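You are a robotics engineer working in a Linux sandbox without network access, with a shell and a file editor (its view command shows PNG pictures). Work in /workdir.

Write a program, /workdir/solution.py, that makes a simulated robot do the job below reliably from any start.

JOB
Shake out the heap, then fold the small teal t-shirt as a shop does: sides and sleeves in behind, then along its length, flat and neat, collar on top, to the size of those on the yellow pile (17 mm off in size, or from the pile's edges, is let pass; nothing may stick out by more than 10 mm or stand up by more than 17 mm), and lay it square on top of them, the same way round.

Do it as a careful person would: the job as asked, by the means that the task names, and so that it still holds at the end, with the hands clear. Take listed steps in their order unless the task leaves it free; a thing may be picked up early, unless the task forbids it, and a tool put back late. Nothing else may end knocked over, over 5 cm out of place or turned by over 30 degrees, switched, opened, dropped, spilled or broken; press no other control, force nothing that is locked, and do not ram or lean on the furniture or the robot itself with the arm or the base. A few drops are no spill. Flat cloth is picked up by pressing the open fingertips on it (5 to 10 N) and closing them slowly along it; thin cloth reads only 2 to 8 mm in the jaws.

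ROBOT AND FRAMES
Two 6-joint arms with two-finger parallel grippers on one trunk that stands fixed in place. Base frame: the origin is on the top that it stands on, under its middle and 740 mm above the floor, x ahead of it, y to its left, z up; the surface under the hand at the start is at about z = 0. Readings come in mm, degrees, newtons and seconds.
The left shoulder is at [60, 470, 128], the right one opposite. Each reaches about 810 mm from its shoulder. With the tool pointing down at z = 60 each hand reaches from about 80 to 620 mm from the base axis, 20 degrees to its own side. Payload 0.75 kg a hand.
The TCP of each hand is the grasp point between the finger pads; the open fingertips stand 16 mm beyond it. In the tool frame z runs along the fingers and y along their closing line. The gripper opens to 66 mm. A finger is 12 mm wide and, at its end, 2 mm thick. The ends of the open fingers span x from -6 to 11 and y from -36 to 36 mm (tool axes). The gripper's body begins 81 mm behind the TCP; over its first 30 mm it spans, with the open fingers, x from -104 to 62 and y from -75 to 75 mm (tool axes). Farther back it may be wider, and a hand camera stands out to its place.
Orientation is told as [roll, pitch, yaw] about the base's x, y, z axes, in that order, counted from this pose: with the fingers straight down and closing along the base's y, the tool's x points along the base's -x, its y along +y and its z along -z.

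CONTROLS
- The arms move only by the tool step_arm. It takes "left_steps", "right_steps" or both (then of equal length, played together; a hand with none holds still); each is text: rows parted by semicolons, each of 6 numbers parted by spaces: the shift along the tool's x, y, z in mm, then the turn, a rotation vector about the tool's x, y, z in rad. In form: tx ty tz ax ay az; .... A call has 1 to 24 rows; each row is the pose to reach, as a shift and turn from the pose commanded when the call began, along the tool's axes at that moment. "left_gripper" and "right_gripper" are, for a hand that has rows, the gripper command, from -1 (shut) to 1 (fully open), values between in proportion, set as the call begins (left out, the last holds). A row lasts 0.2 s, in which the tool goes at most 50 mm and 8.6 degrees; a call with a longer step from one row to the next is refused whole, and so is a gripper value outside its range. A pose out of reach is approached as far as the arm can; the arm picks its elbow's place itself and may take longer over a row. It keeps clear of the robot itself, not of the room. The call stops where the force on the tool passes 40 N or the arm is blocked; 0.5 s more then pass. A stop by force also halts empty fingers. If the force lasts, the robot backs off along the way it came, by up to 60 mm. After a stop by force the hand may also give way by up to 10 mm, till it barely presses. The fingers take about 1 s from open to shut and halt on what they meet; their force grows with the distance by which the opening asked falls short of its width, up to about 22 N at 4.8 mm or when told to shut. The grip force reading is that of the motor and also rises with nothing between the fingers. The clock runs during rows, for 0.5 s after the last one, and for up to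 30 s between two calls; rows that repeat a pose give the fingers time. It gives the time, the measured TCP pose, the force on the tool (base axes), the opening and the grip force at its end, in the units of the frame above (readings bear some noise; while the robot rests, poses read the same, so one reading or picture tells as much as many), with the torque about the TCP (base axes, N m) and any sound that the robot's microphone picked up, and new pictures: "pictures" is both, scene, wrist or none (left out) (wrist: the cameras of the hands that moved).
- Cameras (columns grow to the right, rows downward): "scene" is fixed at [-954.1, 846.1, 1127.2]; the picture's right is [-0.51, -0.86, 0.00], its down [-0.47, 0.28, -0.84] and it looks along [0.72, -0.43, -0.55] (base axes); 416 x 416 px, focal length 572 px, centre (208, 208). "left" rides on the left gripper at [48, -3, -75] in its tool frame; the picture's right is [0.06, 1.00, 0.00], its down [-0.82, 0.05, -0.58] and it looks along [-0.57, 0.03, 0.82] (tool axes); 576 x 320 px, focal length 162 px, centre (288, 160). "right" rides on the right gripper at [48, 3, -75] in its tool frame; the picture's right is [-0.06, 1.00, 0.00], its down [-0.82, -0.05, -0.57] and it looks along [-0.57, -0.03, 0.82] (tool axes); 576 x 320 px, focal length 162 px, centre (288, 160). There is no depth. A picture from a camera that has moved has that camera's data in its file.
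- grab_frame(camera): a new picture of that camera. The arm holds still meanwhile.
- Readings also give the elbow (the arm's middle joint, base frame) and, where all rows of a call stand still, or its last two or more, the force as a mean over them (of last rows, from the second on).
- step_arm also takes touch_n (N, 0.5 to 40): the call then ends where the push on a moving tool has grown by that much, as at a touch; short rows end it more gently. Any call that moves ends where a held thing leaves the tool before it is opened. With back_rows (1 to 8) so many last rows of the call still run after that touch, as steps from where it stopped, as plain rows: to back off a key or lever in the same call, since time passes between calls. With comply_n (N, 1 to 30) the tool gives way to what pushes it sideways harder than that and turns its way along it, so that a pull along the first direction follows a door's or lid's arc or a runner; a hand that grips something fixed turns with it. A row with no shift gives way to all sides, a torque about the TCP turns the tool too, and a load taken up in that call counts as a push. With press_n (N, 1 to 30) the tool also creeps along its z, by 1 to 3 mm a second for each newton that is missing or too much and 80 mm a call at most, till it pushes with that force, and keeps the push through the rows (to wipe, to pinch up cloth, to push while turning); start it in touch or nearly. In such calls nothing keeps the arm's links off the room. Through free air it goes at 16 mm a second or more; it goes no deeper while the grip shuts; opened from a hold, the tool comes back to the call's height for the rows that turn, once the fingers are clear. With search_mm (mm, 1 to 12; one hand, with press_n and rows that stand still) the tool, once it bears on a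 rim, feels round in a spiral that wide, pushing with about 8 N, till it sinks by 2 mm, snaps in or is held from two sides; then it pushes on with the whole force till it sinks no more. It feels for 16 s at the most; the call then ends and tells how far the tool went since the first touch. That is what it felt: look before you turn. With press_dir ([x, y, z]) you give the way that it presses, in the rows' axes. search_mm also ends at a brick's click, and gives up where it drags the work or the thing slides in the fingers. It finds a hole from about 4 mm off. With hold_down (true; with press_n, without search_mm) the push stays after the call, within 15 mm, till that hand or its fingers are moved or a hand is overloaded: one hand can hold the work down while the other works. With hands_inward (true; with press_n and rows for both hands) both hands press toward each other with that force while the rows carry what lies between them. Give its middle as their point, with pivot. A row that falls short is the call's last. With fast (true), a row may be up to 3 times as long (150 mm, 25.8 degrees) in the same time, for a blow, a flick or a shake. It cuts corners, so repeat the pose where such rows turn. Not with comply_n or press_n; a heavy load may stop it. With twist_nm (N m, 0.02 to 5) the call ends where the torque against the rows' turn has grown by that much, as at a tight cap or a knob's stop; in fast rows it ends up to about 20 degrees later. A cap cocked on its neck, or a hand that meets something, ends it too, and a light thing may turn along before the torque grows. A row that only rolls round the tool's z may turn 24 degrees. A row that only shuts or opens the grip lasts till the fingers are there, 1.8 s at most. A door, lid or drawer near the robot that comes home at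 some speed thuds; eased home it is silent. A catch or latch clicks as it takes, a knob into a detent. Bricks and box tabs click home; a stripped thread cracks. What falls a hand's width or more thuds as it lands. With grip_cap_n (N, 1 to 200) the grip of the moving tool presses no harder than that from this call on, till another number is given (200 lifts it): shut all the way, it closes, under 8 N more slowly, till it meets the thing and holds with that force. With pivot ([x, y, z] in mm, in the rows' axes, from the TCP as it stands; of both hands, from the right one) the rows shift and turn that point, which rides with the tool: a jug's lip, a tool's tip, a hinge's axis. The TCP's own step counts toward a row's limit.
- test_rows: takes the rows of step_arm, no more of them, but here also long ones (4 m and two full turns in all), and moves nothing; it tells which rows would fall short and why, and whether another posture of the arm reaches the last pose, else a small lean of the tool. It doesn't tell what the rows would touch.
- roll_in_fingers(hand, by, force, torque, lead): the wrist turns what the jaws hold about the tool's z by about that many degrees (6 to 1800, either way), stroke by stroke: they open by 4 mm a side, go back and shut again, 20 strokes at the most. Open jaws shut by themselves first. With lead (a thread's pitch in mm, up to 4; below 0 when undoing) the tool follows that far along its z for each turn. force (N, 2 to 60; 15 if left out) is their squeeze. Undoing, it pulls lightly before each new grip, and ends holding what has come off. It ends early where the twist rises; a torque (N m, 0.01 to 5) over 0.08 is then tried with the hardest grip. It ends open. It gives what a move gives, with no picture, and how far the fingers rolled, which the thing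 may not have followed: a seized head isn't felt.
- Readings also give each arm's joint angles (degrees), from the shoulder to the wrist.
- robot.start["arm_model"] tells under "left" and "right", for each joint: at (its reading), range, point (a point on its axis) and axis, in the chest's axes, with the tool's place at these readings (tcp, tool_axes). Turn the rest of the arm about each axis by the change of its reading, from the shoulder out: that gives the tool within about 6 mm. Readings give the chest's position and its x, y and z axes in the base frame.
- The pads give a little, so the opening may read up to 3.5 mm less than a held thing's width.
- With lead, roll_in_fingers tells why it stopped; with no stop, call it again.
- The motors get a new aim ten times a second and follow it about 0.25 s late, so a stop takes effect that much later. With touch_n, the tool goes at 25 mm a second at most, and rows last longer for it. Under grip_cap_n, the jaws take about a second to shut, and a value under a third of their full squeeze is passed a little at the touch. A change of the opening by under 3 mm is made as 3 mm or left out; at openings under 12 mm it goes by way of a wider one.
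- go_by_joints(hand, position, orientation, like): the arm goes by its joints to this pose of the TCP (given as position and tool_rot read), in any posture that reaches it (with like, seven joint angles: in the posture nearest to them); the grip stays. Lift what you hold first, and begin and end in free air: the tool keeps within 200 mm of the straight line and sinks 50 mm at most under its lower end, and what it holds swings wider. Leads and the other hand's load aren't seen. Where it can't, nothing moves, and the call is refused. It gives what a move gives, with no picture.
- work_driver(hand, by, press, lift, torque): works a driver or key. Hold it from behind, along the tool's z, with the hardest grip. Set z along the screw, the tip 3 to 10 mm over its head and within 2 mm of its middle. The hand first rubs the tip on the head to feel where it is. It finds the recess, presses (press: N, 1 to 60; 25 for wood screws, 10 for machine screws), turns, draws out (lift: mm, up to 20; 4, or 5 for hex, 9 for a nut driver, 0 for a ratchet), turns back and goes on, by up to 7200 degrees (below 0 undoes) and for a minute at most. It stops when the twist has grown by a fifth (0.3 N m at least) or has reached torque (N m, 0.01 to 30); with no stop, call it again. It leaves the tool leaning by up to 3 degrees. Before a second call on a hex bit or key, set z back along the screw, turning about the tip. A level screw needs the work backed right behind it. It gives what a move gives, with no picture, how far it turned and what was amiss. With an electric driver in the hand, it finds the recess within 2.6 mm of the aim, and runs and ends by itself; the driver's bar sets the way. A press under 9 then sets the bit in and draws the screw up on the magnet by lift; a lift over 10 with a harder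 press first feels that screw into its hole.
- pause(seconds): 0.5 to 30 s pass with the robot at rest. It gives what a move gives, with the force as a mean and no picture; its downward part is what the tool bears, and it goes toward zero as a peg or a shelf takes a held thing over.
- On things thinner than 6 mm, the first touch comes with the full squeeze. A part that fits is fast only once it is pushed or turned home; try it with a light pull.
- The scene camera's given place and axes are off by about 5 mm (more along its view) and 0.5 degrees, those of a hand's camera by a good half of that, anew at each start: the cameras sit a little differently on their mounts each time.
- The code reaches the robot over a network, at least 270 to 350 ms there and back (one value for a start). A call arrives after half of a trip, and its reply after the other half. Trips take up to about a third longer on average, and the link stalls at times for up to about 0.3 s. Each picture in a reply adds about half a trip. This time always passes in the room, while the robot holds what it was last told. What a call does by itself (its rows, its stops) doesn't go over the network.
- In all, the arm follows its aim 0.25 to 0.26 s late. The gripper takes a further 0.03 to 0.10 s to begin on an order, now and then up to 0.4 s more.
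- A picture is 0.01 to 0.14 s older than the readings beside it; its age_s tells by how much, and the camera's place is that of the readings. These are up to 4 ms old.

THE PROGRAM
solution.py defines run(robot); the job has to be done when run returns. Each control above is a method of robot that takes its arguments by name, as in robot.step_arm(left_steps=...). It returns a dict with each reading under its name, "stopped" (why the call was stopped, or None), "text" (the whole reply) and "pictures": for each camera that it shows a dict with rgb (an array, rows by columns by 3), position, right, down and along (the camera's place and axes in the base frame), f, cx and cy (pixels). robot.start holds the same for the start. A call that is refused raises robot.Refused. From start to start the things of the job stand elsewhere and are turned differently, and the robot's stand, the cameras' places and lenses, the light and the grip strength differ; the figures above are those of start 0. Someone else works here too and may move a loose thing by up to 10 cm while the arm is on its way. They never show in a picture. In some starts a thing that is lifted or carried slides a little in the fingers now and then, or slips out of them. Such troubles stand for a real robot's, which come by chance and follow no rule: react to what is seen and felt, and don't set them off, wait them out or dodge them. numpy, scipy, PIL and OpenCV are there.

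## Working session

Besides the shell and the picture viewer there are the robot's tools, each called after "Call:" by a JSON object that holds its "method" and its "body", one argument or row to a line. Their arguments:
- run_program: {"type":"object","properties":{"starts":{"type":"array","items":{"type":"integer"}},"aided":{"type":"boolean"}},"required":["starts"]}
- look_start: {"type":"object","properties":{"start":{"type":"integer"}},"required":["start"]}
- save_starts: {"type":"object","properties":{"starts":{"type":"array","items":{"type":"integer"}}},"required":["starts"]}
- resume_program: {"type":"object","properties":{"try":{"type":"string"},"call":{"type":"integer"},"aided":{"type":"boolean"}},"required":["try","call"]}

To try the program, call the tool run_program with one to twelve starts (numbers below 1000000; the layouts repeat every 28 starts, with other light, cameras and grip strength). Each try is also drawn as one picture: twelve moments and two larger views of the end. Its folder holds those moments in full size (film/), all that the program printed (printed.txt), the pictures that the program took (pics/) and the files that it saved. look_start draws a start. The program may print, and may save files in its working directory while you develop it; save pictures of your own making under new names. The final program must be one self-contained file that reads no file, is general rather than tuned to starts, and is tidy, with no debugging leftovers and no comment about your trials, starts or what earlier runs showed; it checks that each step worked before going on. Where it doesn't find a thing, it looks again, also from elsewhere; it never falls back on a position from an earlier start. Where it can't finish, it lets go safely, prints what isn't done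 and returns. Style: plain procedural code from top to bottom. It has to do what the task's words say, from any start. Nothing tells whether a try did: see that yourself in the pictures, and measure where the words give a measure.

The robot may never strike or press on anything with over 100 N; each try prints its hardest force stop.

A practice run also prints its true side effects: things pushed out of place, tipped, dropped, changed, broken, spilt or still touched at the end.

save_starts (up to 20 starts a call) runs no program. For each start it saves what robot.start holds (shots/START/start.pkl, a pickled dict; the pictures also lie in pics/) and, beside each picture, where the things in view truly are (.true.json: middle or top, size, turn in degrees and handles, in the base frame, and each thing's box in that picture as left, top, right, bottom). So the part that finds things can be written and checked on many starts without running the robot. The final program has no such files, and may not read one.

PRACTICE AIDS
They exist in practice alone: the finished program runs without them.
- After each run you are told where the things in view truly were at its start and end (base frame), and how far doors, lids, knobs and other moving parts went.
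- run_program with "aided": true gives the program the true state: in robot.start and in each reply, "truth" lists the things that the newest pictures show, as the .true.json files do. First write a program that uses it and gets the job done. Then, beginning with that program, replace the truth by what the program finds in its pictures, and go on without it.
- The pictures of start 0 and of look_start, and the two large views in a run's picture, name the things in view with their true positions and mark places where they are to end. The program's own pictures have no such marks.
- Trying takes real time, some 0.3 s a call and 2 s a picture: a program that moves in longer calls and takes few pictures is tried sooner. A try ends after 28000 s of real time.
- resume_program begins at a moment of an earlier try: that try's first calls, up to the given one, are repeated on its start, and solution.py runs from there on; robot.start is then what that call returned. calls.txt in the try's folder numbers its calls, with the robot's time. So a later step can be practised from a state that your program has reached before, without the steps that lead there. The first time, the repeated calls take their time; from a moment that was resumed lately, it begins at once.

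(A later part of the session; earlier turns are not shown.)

```bash
cd /workdir; cat src/b_see.py src/d_survey.py
```

```text
# ---------------------------------------------------------------- pictures

PILE_SIZE, PILE_TOP = np.array([229.0, 189.0]), 50.0
BOARD_SIZE, BOARD_TOP = np.array([280.0, 240.0]), 8.0
BASKET_SIZE, BASKET_TOP = np.array([300.0, 146.0]), 90.0
FINGER_CORNERS = np.array([[9.2, -33.5, 16.0], [9.2, 33.5, 16.0]])


def colours(rgb):
    """Masks of the teal cloth, its orange print, the yellow pile and the black robot."""
    r, g, b = cv2.GaussianBlur(rgb.astype(np.float32), (0, 0), 0.8).transpose(2, 0, 1)
    teal = (g - r) / (g + r + 20) > 0.06
    warm = (r - b) / (r + 20) > 0.55
    orange = warm & (g < 0.58 * r)
    return {"teal": teal, "orange": orange, "yellow": warm & ~orange, "dark": ~teal & (np.maximum(r, g) < 50)}


def view_of(hand, reply):
    picture = reply["pictures"][hand]
    tcp, axes = reading(hand, reply)
    view = dict(picture, hand=hand, tcp=tcp, axes=axes, chain=joints(hand, tcp, axes)[0], **colours(picture["rgb"]))
    view["eye"], view["sight"] = camera_place(view, STATE["offsets"][hand], STATE["mount"][hand])
    return view


def camera_place(view, offsets, mount):
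    spin, shift = joint_error(view["chain"], offsets)
    sight = turn(view["axes"] @ mount[:3]) @ np.stack([view["right"], view["down"], view["along"]], 1)
    return spin @ (view["position"] + view["axes"] @ mount[3:]) + shift, spin @ sight


def project(view, points, place=None):
    """Pixel columns and rows of points; those behind the camera land far outside."""
    eye, sight = place or (view["eye"], view["sight"])
    d = (points - eye) @ sight
    pixels = view["f"] * d[..., :2] / np.maximum(d[..., 2:], 1.0) + [view["cx"] - 0.5, view["cy"] - 0.5]
    return np.where(d[..., 2:] > 10, np.clip(pixels, -999, 9999), -999.0)


def sample(image, pixels, outside=0.0):
    """An image's values at a table of pixels."""
    return cv2.remap(image.astype(np.float32), pixels.astype(np.float32), None, cv2.INTER_LINEAR,
                     borderMode=cv2.BORDER_CONSTANT, borderValue=outside)


def grown(mask, size):
    return cv2.dilate(mask.astype(np.uint8), np.ones((size, size), np.uint8)) > 0


def grid(low, high, cell):
    """Table of x, y points; rows run along x."""
    return np.stack(np.meshgrid(np.arange(low[0], high[0], cell), np.arange(low[1], high[1], cell), indexing="ij"), -1)


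def drawn(polygon, points):
    """Mask of a polygon on a grid."""
    cell = points[1, 0, 0] - points[0, 0, 0]
    mask = np.zeros(points.shape[:2], np.uint8)
    corners = np.round((np.asarray(polygon) - points[0, 0])[:, ::-1] / cell * 16).astype(np.int32)
    return cv2.fillPoly(mask, [corners], 1, shift=4).astype(np.float32)


def rough_pile(views):
    """Place of the pile from its colours; the print lies away from the collar."""
    points, patch = grid((-200, -600), (600, 300), 6.0), grid((-168, -168), (169, 169), 6.0)
    body, emblem = 0.0, 0.0
    for view in views:
        pixels = project(view, raised(points, PILE_TOP - 5))
        pile = view["yellow"] | view["orange"]
        body = body + sample(np.where(pile, 1.0, np.where(view["dark"], 0.0, -0.7)), pixels)
        emblem = emblem + sample(view["orange"], pixels)
    best, place = 0.0, None
    for angle in range(-180, 180, 4):
        here = np.array([0.0, 0.0, angle])
        score = (cv2.filter2D(body, -1, drawn(placed(box(*PILE_SIZE), here), patch))
                 + cv2.filter2D(emblem, -1, drawn(placed(box(90, 130) - [50, 0], here), patch)))
        if score.max() > best:
            best, place = score.max(), np.r_[points.reshape(-1, 2)[score.argmax()], angle]
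    return place if best * 36 > 0.4 * PILE_SIZE.prod() else None


def find_basket(views):
    """Place of the basket, from its bright rim and the dark line at its foot."""
    points, patch = grid((60, 260), (680, 720), 3.0), grid((-180, -180), (181, 181), 3.0)
    bright, dark = 0.0, 0.0
    for view in views:
        fine, wide = (cv2.GaussianBlur(np.log(view["rgb"].astype(np.float32).mean(2) + 8), (0, 0), blur) for blur in (0.8, 3))
        free = ~grown(view["dark"] | view["teal"], 11)
        ridges, edges = np.clip(fine - wide, -0.08, 0.08) * free, np.minimum(np.hypot(*np.gradient(fine)), 0.04) * free
        bright = bright + sample(ridges + edges / 2, project(view, raised(points, BASKET_TOP)))
        dark = dark - sample(ridges, project(view, raised(points, 0)))
    best, place = -np.inf, None
    for angle in range(-40, 41, 2):
        outer, inner, foot = (drawn(placed(shape, np.array([0.0, 0.0, angle])), patch) for shape in
                              (box(*BASKET_SIZE + 2), box(*BASKET_SIZE - 10), box(240, 6) - [0, BASKET_SIZE[1] / 2]))
        score = cv2.filter2D(bright, -1, outer - inner) + cv2.filter2D(dark, -1, foot)
        if score.max() > best:
            best, place = score.max(), np.r_[points.reshape(-1, 2)[score.argmax()], angle]
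    return place


# ---------------------------------------------------------------- calibration

def finger_corners(views):
    """Pixels of the open fingers' tips, which stay dark in all pictures of a hand."""
    bright = np.percentile([view["rgb"].mean(2) for view in views], 70, axis=0)
    bright = cv2.resize(cv2.GaussianBlur(bright.astype(np.float32), (0, 0), 0.6), None, fx=4, fy=4)
    corners = []
    for column, inward in ((232, 1), (343, -1)):
        window = bright[4 * 105:4 * 150, 4 * (column - 22):4 * (column + 22)]
        rows, columns = np.nonzero(window < np.mean(np.percentile(window, [3, 70])))
        i = np.argmax(0.6 * inward * columns - rows)
        corners.append([column - 22 + (columns[i] - 1.5) / 4, 105 + (rows[i] - 1.5) / 4])
    return np.array(corners)


def landmarks(room):
    """Points on the edges of the board and of the table: where, along what, toward the bright side."""
    front, left, back = room[5:8]
    board = raised(placed(box(*room[3:5]), room[:3]), BOARD_TOP)
    table = raised([[front, -560], [front, left], [back, left], [back, -560]], 0.0) @ turn(Z * room[8]).T
    edges = [(board[i - 1], board[i], 30) for i in range(4)] + [(table[i], table[i + 1], 60) for i in range(3)]
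    points = np.vstack([a + (b - a) * np.linspace(0.05, 0.95, n)[:, None] for a, b, n in edges])
    along = np.vstack([np.tile(unit(b - a), (n, 1)) for a, b, n in edges])
    return points, along, np.cross(along, Z), np.repeat(np.arange(7), [n for _, _, n in edges])


def edge_strengths(view, points, along, inward, offsets):
    """How much brighter the picture gets across each edge point, at some pixel offsets."""
    if "shade" not in view:
        view["shade"] = np.log(cv2.GaussianBlur(view["rgb"][..., 2].astype(np.float32), (0, 0), 0.7) + 8)
        view["busy"] = grown(view["teal"] | view["yellow"] | view["orange"] | view["dark"], 5)
    pixels = project(view, points)
    tangent = unit(project(view, points + along) - pixels)
    normal = tangent[:, ::-1] * [-1, 1]
    normal *= np.sign(((project(view, points + inward) - pixels) * normal).sum(1))[:, None]
    line = pixels[:, None] + offsets[None, :, None] * normal[:, None]
    strength = sum(sample(view["shade"], line + (normal + k * tangent)[:, None], np.nan)
                   - sample(view["shade"], line + (k * tangent - normal)[:, None], np.nan) for k in (-2, 0, 2)) / 3
    strength[(sample(view["busy"], line, 1.0) > 0) | np.isnan(strength)] = -1
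    return pixels, normal, strength


def edge_matches(view, room, reach, edges):
    points, along, inward, edge = landmarks(room)
    offsets = np.arange(-reach, reach + 0.1, 0.5)
    pixels, normal, strength = edge_strengths(view, points, along, inward, offsets)
    peak = np.clip(strength.argmax(1), 1, len(offsets) - 2)
    before, top, after = (strength[np.arange(len(peak)), peak + k] for k in (-1, 0, 1))
    good = (top > 0.04) & (top >= before) & (top >= after) & (np.minimum(before, after) > 0) & (edge < edges)
    good &= strength[:, len(offsets) // 2] > -1
    shift = offsets[peak] + 0.25 * (before - after) / np.minimum(before - 2 * top + after, -1e-6)
    return np.nonzero(good)[0], (pixels + shift[:, None] * normal)[good], normal[good]


def scan_table(views, room):
    """Put the table's edges where the pictures agree on them."""
    for k, values in ((5, np.arange(-260, 20, 5)), (6, np.arange(540, 760, 5)), (7, np.arange(620, 900, 5))):
        scores = []
        for value in values:
            room[k] = value
            points, along, inward, edge = landmarks(room)
            mine = edge == k - 1
            scores.append(sum(np.clip(edge_strengths(view, points[mine], along[mine], inward[mine],
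                                                     np.arange(-2.0, 3))[2].max(1), 0, 0.2).sum() for view in views))
        room[k] = values[np.argmax(np.convolve(scores, [1, 2, 3, 2, 1], "same"))]


def on_plane(view, pixels, height, place=None):
    """Where the rays through some pixels meet a level plane."""
    eye, sight = place or (view["eye"], view["sight"])
    rays = raised((pixels - [view["cx"] - 0.5, view["cy"] - 0.5]) / view["f"], 1.0) @ sight.T
    return (eye + rays * (height - eye[2]) / np.minimum(rays[:, 2:], -0.01))[:, :2]


def pile_rim(view, pile):
    """Some pixels on the rim of the yellow pile."""
    yellow = cv2.morphologyEx(view["yellow"].astype(np.uint8), cv2.MORPH_OPEN, np.ones((3, 3))) > 0
    pixels = np.argwhere(yellow & grown(~yellow & ~view["orange"], 3))[::6, ::-1]
    return pixels[np.linalg.norm(on_plane(view, pixels, 35) - pile[:2], axis=1) < 260]


def calibrate(views, pile):
    """Find the joints' offsets and the cameras' mounts that make all pictures agree. Tells whether they do.

    First the yellow cloth is brought within the pile's outline, then the edges are matched ever more closely.
    """
    tips = {hand: finger_corners([view for view in views if view["hand"] == hand]) for hand in HANDS}
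    rims = [pile_rim(view, pile) for view in views]
    prior = np.r_[np.zeros(24), pile, BOARD_SIZE, -100, 625, 750, 0]
    spread = np.r_[np.tile([1.3, 0.8, 1.0, 2.5, 1.8, 2.5, 0.3, 0.3, 0.3, 3, 3, 3], 2), 40, 40, 8, 1, 1, 200, 200, 200, 0.3]
    value = prior.copy()

    def place_of(view, value):
        mine = value[12 * HANDS.index(view["hand"]):][:12]
        return camera_place(view, mine[:6], mine[6:])

    def misfit(value, matches):
        if matches:
            points = landmarks(value[24:])[0]
            parts = [((project(view, points[index], place_of(view, value)) - pixels) * normal).sum(1)
                     for view, (index, pixels, normal) in zip(views, matches)]
        else:
            spots = np.vstack([on_plane(view, pixels, 35, place_of(view, value)) for view, pixels in zip(views, rims)])
            parts = [np.maximum(np.abs(local(spots, value[24:27])) - PILE_SIZE / 2 + 8, 0).ravel()]
        for k, hand in enumerate(HANDS):
            view = next(view for view in views if view["hand"] == hand)
            place = camera_place(view, np.zeros(6), value[12 * k + 6:12 * k + 12])
            parts.append((project(view, view["tcp"] + FINGER_CORNERS @ view["axes"].T, place) - tips[hand]).ravel())
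        return np.concatenate(parts)

    for stage, reach in enumerate((90, 40, 14, 8, 14, 8, 5, 3, 2.5)):
        if stage == 4:
            scan_table(views, value[24:])
        matches = [edge_matches(view, value[24:], reach, 4 if stage < 4 else 7) for view in views if stage > 1]
        for _ in range(3):
            error = misfit(value, matches)
            slope = np.stack([(misfit(value + 1e-3 * spread * e, matches) - error) * 1e3 for e in np.eye(len(value))], 1)
            weight = 1 / (1 + (5 * error / reach) ** 2) / np.clip(reach / 2, 1.5, 10) ** 2
            weight[-8:] = 2 / (1 + (error[-8:] / 4) ** 2)
            value -= spread * np.linalg.solve(slope.T @ (slope * weight[:, None]) + np.eye(len(value)),
                                              slope.T @ (weight * error) + (value - prior) / spread)
        for view in views:
            view["eye"], view["sight"] = place_of(view, value)
    owners = np.repeat([view["hand"] for view in views], [len(match[0]) for match in matches])
    if min(np.sum(np.abs(error[:-8][owners == hand]) < 1) for hand in HANDS) < 24 * len(views):
        for view in views:
            view["eye"], view["sight"] = place_of(view, prior)
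        return False
    for k, hand in enumerate(HANDS):
        STATE["offsets"][hand], STATE["mount"][hand] = value[12 * k:12 * k + 6], value[12 * k + 6:12 * k + 12]
    say("room", value[24:])
    return True

# ---------------------------------------------------------------- looking at the table

HALF_SHIRT = np.array([[14, 0], [9, 38], [0, 52], [16, 78], [39, 131], [76, 212], [102, 243], [185, 198], [189, 158],
                       [437, 158], [437, 0]], float)
SHIRT_LENGTH, HALF_WIDTH = HALF_SHIRT[-2]
CELL = 2.0
TABLE = grid((-40, -420), (680, 460), CELL)
CALIBRATION_POSES = {
    "left": [[230, 280, 354, 0, 0, 0], [333, 178, 334, 10, 0, 50], [252, 76, 285, 15, 0, 0],
             [404, 76, 245, 20, 0, 90], [334, 146, 315, 20, 0, 150], [284, -68, 187, 35, 0, 60]],
    "right": [[300, -250, 354, 0, 0, 0], [332, -198, 334, 10, 0, -50], [298, -302, 284, -10, 0, 0],
              [380, -330, 244, 0, 0, -90], [334, -247, 315, 20, 0, -150], [400, -400, 234, 0, 0, -60]]}
OPEN_FINGERS = np.array([[0, 126], [90, 132], [226, 109], [243, 117], [243, 142], [196, 262], [168, 304], [392, 304],
                         [368, 275], [331, 146], [335, 120], [345, 117], [478, 155], [576, 156], [576, 320], [0, 320]])


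def look_from(routes, **options):
    go(routes, rest=2, pictures="wrist", **options)
    return [view_of(hand, STATE["reply"]) for hand in routes]


def learn_the_room():
    """Find the pile and the basket, and calibrate both arms on the edges of the pile's board and of the table."""
    views = []
    for shift in ([0, 0, 0], [-30, 20, 25], [30, 10, -15]):
        for poses in zip(*CALIBRATION_POSES.values()):
            views += look_from({hand: pose + np.r_[shift, 0, 0, 0] for hand, pose in zip(HANDS, poses)}, grip=1)
        left, right = ([view for view in views if view["hand"] == hand] for hand in HANDS)
        pile = rough_pile(right)
        if pile is not None and calibrate(views, pile):
            STATE["pile"], STATE["basket"] = rough_pile(right), find_basket(left)
            return go({"left": easy_pose("left", [330, 230, 320], Y), "right": PARK["right"]})
    raise Unfinished("the yellow pile and its board were not found")


def shirt_pixels(view):
    """Masks of the shirt with its print, of the pile, and of the robot."""
    warm = view["yellow"] | view["orange"]
    count, labels = cv2.connectedComponents(warm.astype(np.uint8))
    yellow_share = np.bincount(labels.ravel(), view["yellow"].ravel(), count) / np.bincount(labels.ravel())
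    pile = warm & (yellow_share[labels] > 0.4) & (np.bincount(labels.ravel())[labels] > 150)
    shirt = cv2.morphologyEx((view["teal"] | warm & ~pile).astype(np.uint8), cv2.MORPH_CLOSE, np.ones((3, 3))) > 0
    fingers = cv2.fillPoly(np.zeros(shirt.shape, np.uint8), [OPEN_FINGERS], 1)[:, ::OWN_SIDE[view["hand"]]] > 0
    return shirt, pile, fingers | grown(view["dark"], 7)


def largest(mask):
    count, labels = cv2.connectedComponents(cv2.morphologyEx(mask.astype(np.uint8), cv2.MORPH_OPEN, np.ones((3, 3))))
    sizes = np.bincount(labels.ravel(), minlength=2)[1:]
    return labels == 1 + sizes.argmax()


def from_above(views, height=4.0):
    """The views joined into maps of the table; the nearest and steepest view counts most.

    The footprint is where all views see the shirt, which also holds for a tall heap.
    """
    points = raised(TABLE, height)
    weights, sums, footprint = 1e-12, 0.0, True
    for view in views:
        shirt, pile, robot = shirt_pixels(view)
        pixels, ray = project(view, points), points - view["eye"]
        visible = sample(robot, pixels, 1.0) < 0.01
        weight = visible * (300 * ray[..., 2] ** 2 / np.linalg.norm(ray, axis=-1) ** 3) ** 6
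        here = np.stack([sample(mask, pixels) for mask in (shirt, pile, shirt & (view["orange"] | view["yellow"]))])
        weights, sums = weights + weight, sums + weight * here
        footprint = footprint & (~visible | (here[0] + here[1] > 0.1))
    shirt, pile, emblem = sums / weights > 0.5
    return {"shirt": largest(shirt), "footprint": largest(shirt & footprint), "pile": largest(pile), "print": emblem}


def area(mask):
    return mask.sum() * CELL ** 2


def survey(stations=(150, 320, 490), height=4.0):
    """Look over the free part of the table with both hands."""
    views = []
    for x in sorted(stations, reverse=bool(STATE["pose"]["left"][0] > np.mean(stations))):
        views += look_from({"left": easy_pose("left", [x, 220, 300], Y), "right": easy_pose("right", [x, -40, 300], Y)}, grip=1)
    sight = from_above(views, height)
    if area(sight["shirt"]) < 5000:
        raise Unfinished("the teal shirt was not found")
    return sight


def end_of(shirt, direction):
    """The outermost bit of cloth in a direction, and the way it points."""
    points = TABLE[shirt]
    tip = points[np.argmax(points @ direction)]
    tip = points[np.linalg.norm(points - tip, axis=1) < 10].mean(0)
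    outward = unit(tip - points[np.linalg.norm(points - tip, axis=1) < 45].mean(0))
    return tip + 3 * outward, outward


def rim(mask, place, axis, side, stations):
    """How far a mask reaches along one of a place's axes, to one side, at some stations on the other."""
    points = local(TABLE[mask], place)
    return side * np.array([np.max(side * points[np.abs(points[:, 1 - axis] - station) < 1.5, axis], initial=-999) + 0.5
                            for station in stations])


def fitted_line(stations, values):
    """Slope, offset and unevenness of the line through most of some values."""
    first, second = np.triu_indices(len(stations), len(stations) // 3)
    slope = np.median((values[second] - values[first]) / (stations[second] - stations[first]))
    offset = np.median(values - slope * stations)
    return slope, offset, np.percentile(np.abs(values - slope * stations - offset), 90)


def outline():
    """Points all round the flat shirt in its own frame, whose x runs from the collar to the hem."""
    half = np.vstack([np.linspace(a, b, int(np.linalg.norm(b - a) / 6), endpoint=False) for a, b in zip(HALF_SHIRT, HALF_SHIRT[1:])])
    return np.vstack([half, half * [1, -1]])


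def depth_in(mask):
    """A function that tells how far points lie inside a mask."""
    inside, outside = (cv2.distanceTransform(part.astype(np.uint8), cv2.DIST_L2, 5) for part in (mask, ~mask))
    depth = CELL * (inside - outside - mask + 0.5)
    return lambda points: map_coordinates(depth, (points - TABLE[0, 0]).T / CELL, order=1, cval=-99.0)


def fitted_outline(depth, points, place):
    """The place near a rough one where points lie best on a mask's edge, and how far each is off."""
    fit = least_squares(lambda place: depth(placed(points, place)), place, loss="cauchy", f_scale=3.0)
    return fit.x, np.abs(fit.fun)


def top_edge(y):
    """Points on the edge that runs from sleeve to sleeve over the collar."""
    return np.stack([np.interp(np.abs(y), HALF_SHIRT[:7, 1], HALF_SHIRT[:7, 0]), y], -1)


def find_shoulders(shirt):
    """The shirt's place as its collar tells it; None unless that lies flat and free, with both shoulders or a sleeve."""
    contours = cv2.findContours(shirt.astype(np.uint8), cv2.RETR_EXTERNAL, cv2.CHAIN_APPROX_NONE)[0]
    edge = TABLE[tuple(max(contours, key=len)[:, 0, ::-1].T)]
    depth, best, found = depth_in(shirt), 2.8, None
    for right, left in ((-140, 140), (-85, 215), (-215, 85)):
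        points, places = top_edge(np.arange(right, left + 1, 5.0)), []
        chord = points[-1] - points[0]
        for k, start in enumerate(edge):
            onward = np.roll(edge, -k, 0)[::-1] - start
            angle = heading(onward[np.argmax(np.linalg.norm(onward, axis=1) > np.linalg.norm(chord))]) - heading(chord)
            places.append(np.r_[placed(-points[0], np.r_[start, angle]), wrap(angle)])
        place, errors = fitted_outline(depth, points, min(places, key=lambda place: np.mean(depth(placed(points, place)) ** 2)))
        say("shoulders", place, np.sqrt(np.mean(errors ** 2)))
        if np.sqrt(np.mean(errors ** 2)) < best:
            best, found = np.sqrt(np.mean(errors ** 2)), place
    return found


def find_hem(shirt):
    """The shirt's place as its lower part tells it; None unless that lies flat and free."""
    patch, best, place = grid((-252, -252), (253, 253), 3 * CELL), 0.93, None
    for angle in range(0, 360, 4):
        inside, margin, around = (drawn(placed(box(length, 2 * HALF_WIDTH + extra) - [75, 0], np.array([0, 0, angle])), patch)
                                  for length, extra in ((134, -16), (166, 16), (210, 60)))
        around *= (1 - margin) * (patch @ toward(angle) > -150)
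        score = cv2.filter2D(shirt[::3, ::3].astype(np.float32), -1, inside / inside.sum() - around / around.sum(),
                             borderType=cv2.BORDER_CONSTANT)
        if score.max() > best:
            best, place = score.max(), np.r_[TABLE[::3, ::3].reshape(-1, 2)[score.argmax()], angle]
    if place is None:
        return None
    across, along = np.arange(-110.0, 111, 5), np.arange(-150.0, -44, 5)
    slope, offset, uneven = fitted_line(across, rim(shirt, place, 0, 1, across))
    left, right = (rim(shirt, place, 1, side, along) for side in (1, -1))
    say("hem", place, best, uneven, np.percentile(np.abs(left - right - 2 * HALF_WIDTH), 80))
    if uneven > 10 or np.percentile(np.abs(left - right - 2 * HALF_WIDTH), 80) > 26:
        return None
    place = np.r_[placed([offset, np.median(left + right) / 2], place), place[2] - np.degrees(slope)]
    return np.r_[placed([-SHIRT_LENGTH, 0], place), place[2]]


def grip_on(mask, place, point, outward, depth):
    """A grip on the cloth's edge near a point of a place's frame; outward is an angle in that frame."""
    spot = np.r_[placed(point, place), place[2] + outward]
    return {"point": placed([np.median(rim(mask, spot, 0, 1, [-4, 0, 4])) - depth, 0], spot), "inward": -toward(spot[2])}


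def fitted_box(mask, place):
    """Place, length and width of a nearly rectangular thing, from a rough place of it."""
    for _ in range(3):
        points = local(TABLE[mask], place)
        low, high = np.percentile(points, [15, 85], axis=0)
        along, across = (np.arange(low[axis], high[axis], 4.0) for axis in (0, 1))
        slopes = [fitted_line(along, rim(mask, place, 1, side, along))[0] for side in (1, -1)]
        slopes.append(-fitted_line(across, rim(mask, place, 0, -1, across))[0])
        slope = np.average(slopes, weights=(high - low)[[0, 0, 1]] ** 2 * [1, 1, 2])
        place = np.r_[placed((low + high) / 2, place), place[2] + np.degrees(slope)]
    half = (high - low) / 2
    ends = np.array([[side * np.percentile(side * rim(mask, place, axis, side, np.linspace(-1, 1, 31) * half[1 - axis]), 70)
                      for axis in (0, 1)] for side in (-1, 1)])
    return np.r_[placed(ends.mean(0), place), place[2]], ends[1] - ends[0]


def look_at_pile(height):
    """Maps from the right hand above the pile, true at some height."""
    views = []
    for x, y in ((-75, 25), (25, -10)):
        views += look_from({"right": easy_pose("right", np.r_[STATE["pile"][:2] + [x, y], 275], Y, roll_near=60)}, grip=1)
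    return from_above(views, height)
```

```bash
cd /workdir; cat src/e_spread.py; cat dev/r3.py; cat dev/tz.py; cat dev/z4.py
```

```text
# ---------------------------------------------------------------- shaking out

TRAIL_FROM, TRAIL_TO = np.array([425.0, -10.0, 500.0]), np.array([170.0, 260.0, 170.0])
TRAIL_WAY = unit((TRAIL_FROM - TRAIL_TO)[:2])
OPEN_PLACE = np.array([550.0, 65.0, -10.0])


def tip_grips(shirt, direction):
    """Grips on the cloth's end in a direction: at its edge, or else with both fingers on the cloth."""
    tip, outward = end_of(shirt, direction)
    grips = [{"point": tip - 28 * outward, "inward": -outward}]
    if on_board(tip, 45):
        grips.append({"point": tip - 66 * outward, "inward": -outward, "inside": True, "cants": [1]})
    return grips


def pinch_end(hand, shirt, directions):
    """Pinch the first of the cloth's ends that the hand can get at."""
    pinch([{hand: grip} for direction in directions for grip in tip_grips(shirt, direction)], width=48, slack=40)


def hang_and_trail():
    """Shake the shirt from the left hand and trail it on the table, so that its lowest end lies apart.

    Returns the cloth's footprint and how far that end is from the hand along the cloth.
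    """
    carry({"left": shifted("left", STATE["pose"]["left"], Z * 150)})
    shake({"left": [easy_pose("left", [380, 80, z], period=360.0) for z in (550, 470)]})
    carry({"left": easy_pose("left", TRAIL_FROM, period=360.0)}, rest=2)
    carry({"left": [easy_pose("left", point, period=360.0) for point in np.linspace(TRAIL_FROM, TRAIL_TO, 4)[1:]]}, step=35)
    views = look_from({"right": easy_pose("right", [260, -40, 260], Y)}, grip=1)
    views += look_from({"right": easy_pose("right", [420, -10, 260], Y)})
    shirt = from_above(views)["footprint"]
    if area(shirt) < 3000:
        raise Setback("the trailing shirt was not seen")
    held = where("left")
    return shirt, np.linalg.norm(end_of(shirt, TRAIL_WAY)[0] - held[:2]) + 0.55 * held[2]


def lay_between(width):
    """Shake the shirt between the hands and lay it down so that what hung lowest lies toward the robot."""
    shake(pair([(300, 100, 470, 0), (300, 100, 390, 0)], width))
    way = [(*placed([x, 0], OPEN_PLACE), z, OPEN_PLACE[2]) for x, z in ((-350, 370), (-230, 260), (-110, 140), (0, 30))]
    carry(pair(way[:1], width), rest=2)
    carry(pair(way[1:], width), step=35)
    let_go(dict.fromkeys(HANDS, np.zeros(2)))


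def open_out(shirt, first=(), enough=470):
    """Find two ends of the crumpled shirt that are far enough apart, and lay it down between them.

    The directions of some ends may be named to begin with.
    """
    points = TABLE[shirt]
    directions = sorted((toward(angle) for angle in range(0, 360, 20)),
                        key=lambda d: points.mean(0) @ d - (points @ d).max())
    pinch_end("left", shirt, [*first, *directions])
    lengths = [0.0]
    while True:
        shirt, length = hang_and_trail()
        say("length", length)
        lengths.append(length)
        if length > enough or min(lengths[-2:]) > 435 or len(lengths) > 5:
            break
        carry({"left": shifted("left", STATE["pose"]["left"], [-20, 20, -125])})
        let_go({"left": np.zeros(2)})
        pinch_end("left", shirt, [TRAIL_WAY])
    pinch_end("right", shirt, [TRAIL_WAY])
    lay_between(min(length - 65, 400))


def lay_by_sleeves(shirt):
    """Take a shirt that lies folded from a sleeve to a corner of the hem by both sleeves, which frees the hem."""
    across = max((toward(OPEN_PLACE[2] + angle) for angle in (45, 135)), key=lambda d: np.ptp(TABLE[shirt] @ d))
    pinch([{"left": left, "right": right} for left in tip_grips(shirt, across) for right in tip_grips(shirt, -across)],
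          width=48, slack=40)
    middle, width, facing = held_at()
    carry({hand: shifted(hand, STATE["pose"][hand], Z * 150) for hand in HANDS})
    lay_between(min(width + 5, 400))


def folding_place():
    """Where the shirt is to lie: clear of the pile and, if the basket allows, with room for a finger beside the board."""
    place = np.array([145.0, 140.0, -20.0])
    while True:
        finger, cuff = placed([[63, -222], [152, 238]], place)
        on_pile = (np.abs(local(placed(outline(), place), STATE["pile"])) < PILE_SIZE / 2 + 12).all(1).any()
        if not on_pile and not (on_board(finger, 15) and local(cuff, STATE["basket"])[1] < -BASKET_SIZE[1] / 2 - 55):
            return place
        place += [0, 3, -0.1]


def shows_print(sight, place):
    """Whether the print is seen on the shirt's chest."""
    return area(sight["print"] & (drawn(placed(box(220, 200) + [140, 0], place), TABLE) > 0)) > 300


def edge_grips(shirt, place, facing, spots, outward, astray, slack):
    """Grips for hands that face some way, at the first of some spots and its mirror image where the edge lies about right."""
    depth, left = depth_in(shirt), np.sign(toward(facing) @ toward(place[2]))
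    for spot in spots:
        points = np.array([grip_on(shirt, place, spot * [1, side], outward, 22)["point"] for side in (left, -left)])
        grips = pair_grips(points, -toward(place[2] + outward))
        off = np.abs(local(points - 22 * grips["left"]["inward"], place)[:, 0] - spot[0]).max()
        if abs(wrap(facing)) < 105 and off < astray and depth(points).min() > 13 and pinch_poses(grips, slack=slack):
            return grips
    return None


def shoulder_hold(shirt, place):
    spots = top_edge(np.array([155, 140, 125, 110]))
    return edge_grips(shirt, place, place[2], spots, 180, 20, 15) or edge_grips(shirt, place, place[2], spots, 180, 36, 15)


def hem_hold(shirt, place, facing):
    return edge_grips(shirt, place, facing, np.array([[SHIRT_LENGTH, y] for y in (135, 120, 105)]), 0, 25, 40)


def lay_by_shoulders(grips, place):
    """Shake the shirt by its shoulders and lay it at the folding place, the collar toward the robot."""
    pinch([grips])
    middle, width, facing = held_at()
    goal, held = folding_place(), local(middle, place)[0]
    hang = SHIRT_LENGTH - held + 18
    carry(pair([(*(middle + 0.3 * ([330, 80] - middle)), 130, facing), (330, 90, 330, (facing + goal[2]) / 2),
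                (350, 90, hang + 110, goal[2])], width))
    shake(pair([(350, 90, hang + 110, goal[2]), (350, 90, hang + 50, goal[2])], width))
    way = [(*placed([held - 17 + x, 0], goal), z, goal[2]) for x, z in
           ((hang + 18, hang + 15), (hang - 75, hang - 35), (0.5 * hang, 0.57 * hang), (0.22 * hang, 0.29 * hang), (25, 35), (0, 14))]
    carry(pair(way[:1], width), rest=4)
    carry(pair(way[1:], width), step=35)
    let_go(dict.fromkeys(HANDS, -22 * toward(goal[2])))


def lay_by_hem(grips):
    """Shake the shirt by its hem and lay it at the folding place, the collar toward the robot."""
    pinch([grips], slack=40)
    middle, width, facing = held_at()
    carry(pair([(*(middle + [300, 80]) / 2, 200, facing), (300, 80, 400, facing / 2)], width))
    shake(pair([(300, 80, 510, 0), (300, 80, 450, 0)], width))
    goal = folding_place() + [0, 7, -0.8]
    way = [(*placed([x, 0], goal), z, goal[2]) for x, z in ((-20, 460), (-20, 430), (125, 290), (280, 140), (385, 42), (420, 20))]
    carry(pair(way[:1], width), rest=4)
    carry(pair(way[1:], width), step=35)
    let_go(dict.fromkeys(HANDS, 18 * toward(goal[2])))


def lies_ready(sight, place, leeway):
    """The shirt's exact place if it lies flat and face down where it can be folded, else None.

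    The sleeves and the hem's corners end up inside and the collar's points curl, so these may be less exact.
    """
    points = outline()
    points = points[(np.abs(points[:, 1]) < 120) | (points[:, 0] > 230)]
    place, errors = fitted_outline(depth_in(sight["shirt"]), points, place)
    from_hem, from_collar = (np.linalg.norm(np.abs(points) - corner, axis=1) for corner in HALF_SHIRT[[-2, 2]])
    allowed = leeway * np.where(from_hem < 45, 24, np.where(from_collar < 15, 20, 14))
    sleeves = min((side * rim(sight["shirt"], place, 1, side, np.arange(70, 180, 5))).max() for side in (1, -1))
    astray = place - folding_place()
    say("ready?", place, "astray", astray, "err", (errors - allowed).max(), "at", points[np.argmax(errors - allowed)], "sleeves", sleeves, "print", area(sight["print"]))
    if (errors > allowed).any() or sleeves < 220 - 28 * leeway or shows_print(sight, place):
        return None
    in_reach = np.linalg.norm(placed([413, -20], place) - SHOULDER["right"][:2]) < 705
    return place if in_reach and np.linalg.norm(astray[:2]) < 35 and abs(wrap(astray[2])) < 9 else None


def find_shirt(shirt):
    """The shirt's place as told by its collar and by its hem, each None unless it lies free."""
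    collar, hem = find_shoulders(shirt), find_hem(shirt)
    if collar is None and hem is not None and np.abs(rim(shirt, hem, 0, -1, [-50, 50])).max() < 30:
        collar = hem
    return collar, hem


def lay_better(sight, collar, hem, before):
    """Take the best hold that the shirt offers and lay it anew; before names the holds so far. Returns this one's name.

    A shirt taken by the hem that points to the robot comes down on its other face. One that lies face up
    otherwise is turned over by opening it out from a sleeve, at best the one on the right. After opening out,
    the end nearest to the robot is mostly a free sleeve.
    """
    shirt = sight["shirt"]
    face_up = [place for place in (hem, collar) if place is not None and shows_print(sight, place)]
    by_shoulders = None if collar is None else shoulder_hold(shirt, collar)
    by_hem, turning = (None if hem is None else hem_hold(shirt, hem, hem[2] + way) for way in (0, 180))
    if face_up and not turning:
        open_out(shirt, [toward(face_up[0][2] + way) for way in (-100, 100)], 400)
        return "ends"
    if len(before) > 5 and "ends" not in before[-5:]:
        open_out(shirt)
        return "ends"
    if by_shoulders and not face_up and not (by_hem and before[-2:] == ["shoulders"] * 2):
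        lay_by_shoulders(by_shoulders, collar)
        return "shoulders"
    if by_hem or turning:
        lay_by_hem(turning or by_hem)
        return "hem"
    opened, wide = before[-1:] == ["ends"], area(shirt) > 72000
    if opened and wide and area(sight["print"]) < 300:
        lay_by_sleeves(shirt)
        return "sleeves"
    open_out(sight["footprint"], [-toward(OPEN_PLACE[2])] * opened, 430 if opened and wide else 470)
    return "ends"


def spread():
    """Work on the shirt until it lies ready to be folded. Returns its mask and its place."""
    holds, leeway = [], 1.0
    for _ in range(20):
        sight = survey()
        collar, hem = find_shirt(sight["shirt"])
        place = None if collar is None or not holds else lies_ready(sight, collar, leeway)
        if place is not None:
            return sight["shirt"], place
        if collar is not None and hem is not None and not shows_print(sight, collar):
            leeway = min(leeway + 0.15, 1.6)
        try:
            holds.append(lay_better(sight, collar, hem, holds))
        except Setback as setback:
            say("SETBACK", setback)
            holds.append("failed")
            put_down()
    raise Unfinished("the shirt would not lie flat")

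def run(robot):
    restore(robot, "032_start137", 74)
    place = np.array([164.0, 132.5, -21.1])
    shirt = survey(STRIP_STATIONS)["shirt"]
    for step in (fold_left_hem, fold_left_sleeve, tuck_hem, fold_length, stack):
        shirt = retried(step, shirt, place)
    finish()
    stereo_views()
"""tz.py NNN: true top and corners on the pile"""
from bm import *
for run in sorted(glob.glob(f'../runs/{sys.argv[1]}_start*')):
    run=run[8:]; L=load(run); out=[]; last=None
    for i,r in enumerate(L):
        tag=r.get('tag','')
        T=r.get('truth') or []; t=[t for t in T if 'teal' in t['name']]; y=[t for t in T if 'yellow' in t['name'] and t['centre'][2]>30]
        if not t: continue
        if tag.endswith('fold_length>survey') and 'survey' not in L[i+1]['tag']: out.append('table %d |'%t[0]['top_z'])
        if tag.endswith('fold_left_sleeve>survey') and 'survey' not in L[i+1]['tag']: out.append('strip %d'%t[0]['top_z'])
        if ('>pat' in tag or 'laid_shirt' in tag) and y and t[0]['centre'][2]>50:
            if t[0]['top_z']!=last: out.append('%s%d'%('p%d:'%(sum('>pat' in x.get('tag','') for x in L[:i])//4) if '>pat' in tag else '',t[0]['top_z']))
            last=t[0]['top_z']; P=np.r_[y[0]['centre'][:2],y[0]['yaw']+90]; fin=(local(np.array(t[0]['corners'])[:,:2],P).round().astype(int).tolist(),local(t[0]['neck'][:2],P).round())
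    print(run[9:],*out, fin if last else '')
from bm import *
for run in sorted(glob.glob('../runs/0[123][0-9]_start*')):
    run=run[8:]
    if int(run[:3])<14: continue
    try: L=load(run)
    except Exception: continue
    last={}
    for i,r in enumerate(L):
        for t in r.get('truth') or []:
            if 'board' in t['name'] or 'basket' in t['name']:
                p=np.r_[t['centre'][:2],t['yaw']]
                if t['name'] in last and np.abs(p-last[t['name']][0])[:2].max()>6:
                    j=last[t['name']][1]
                    print(run,t['name'],last[t['name']][0],'->',p,'between',j,L[j].get('t'),L[j].get('tag','')[-40:],'and',i,r.get('t'),r.get('tag','')[-40:])
                last[t['name']]=(p,i)
```

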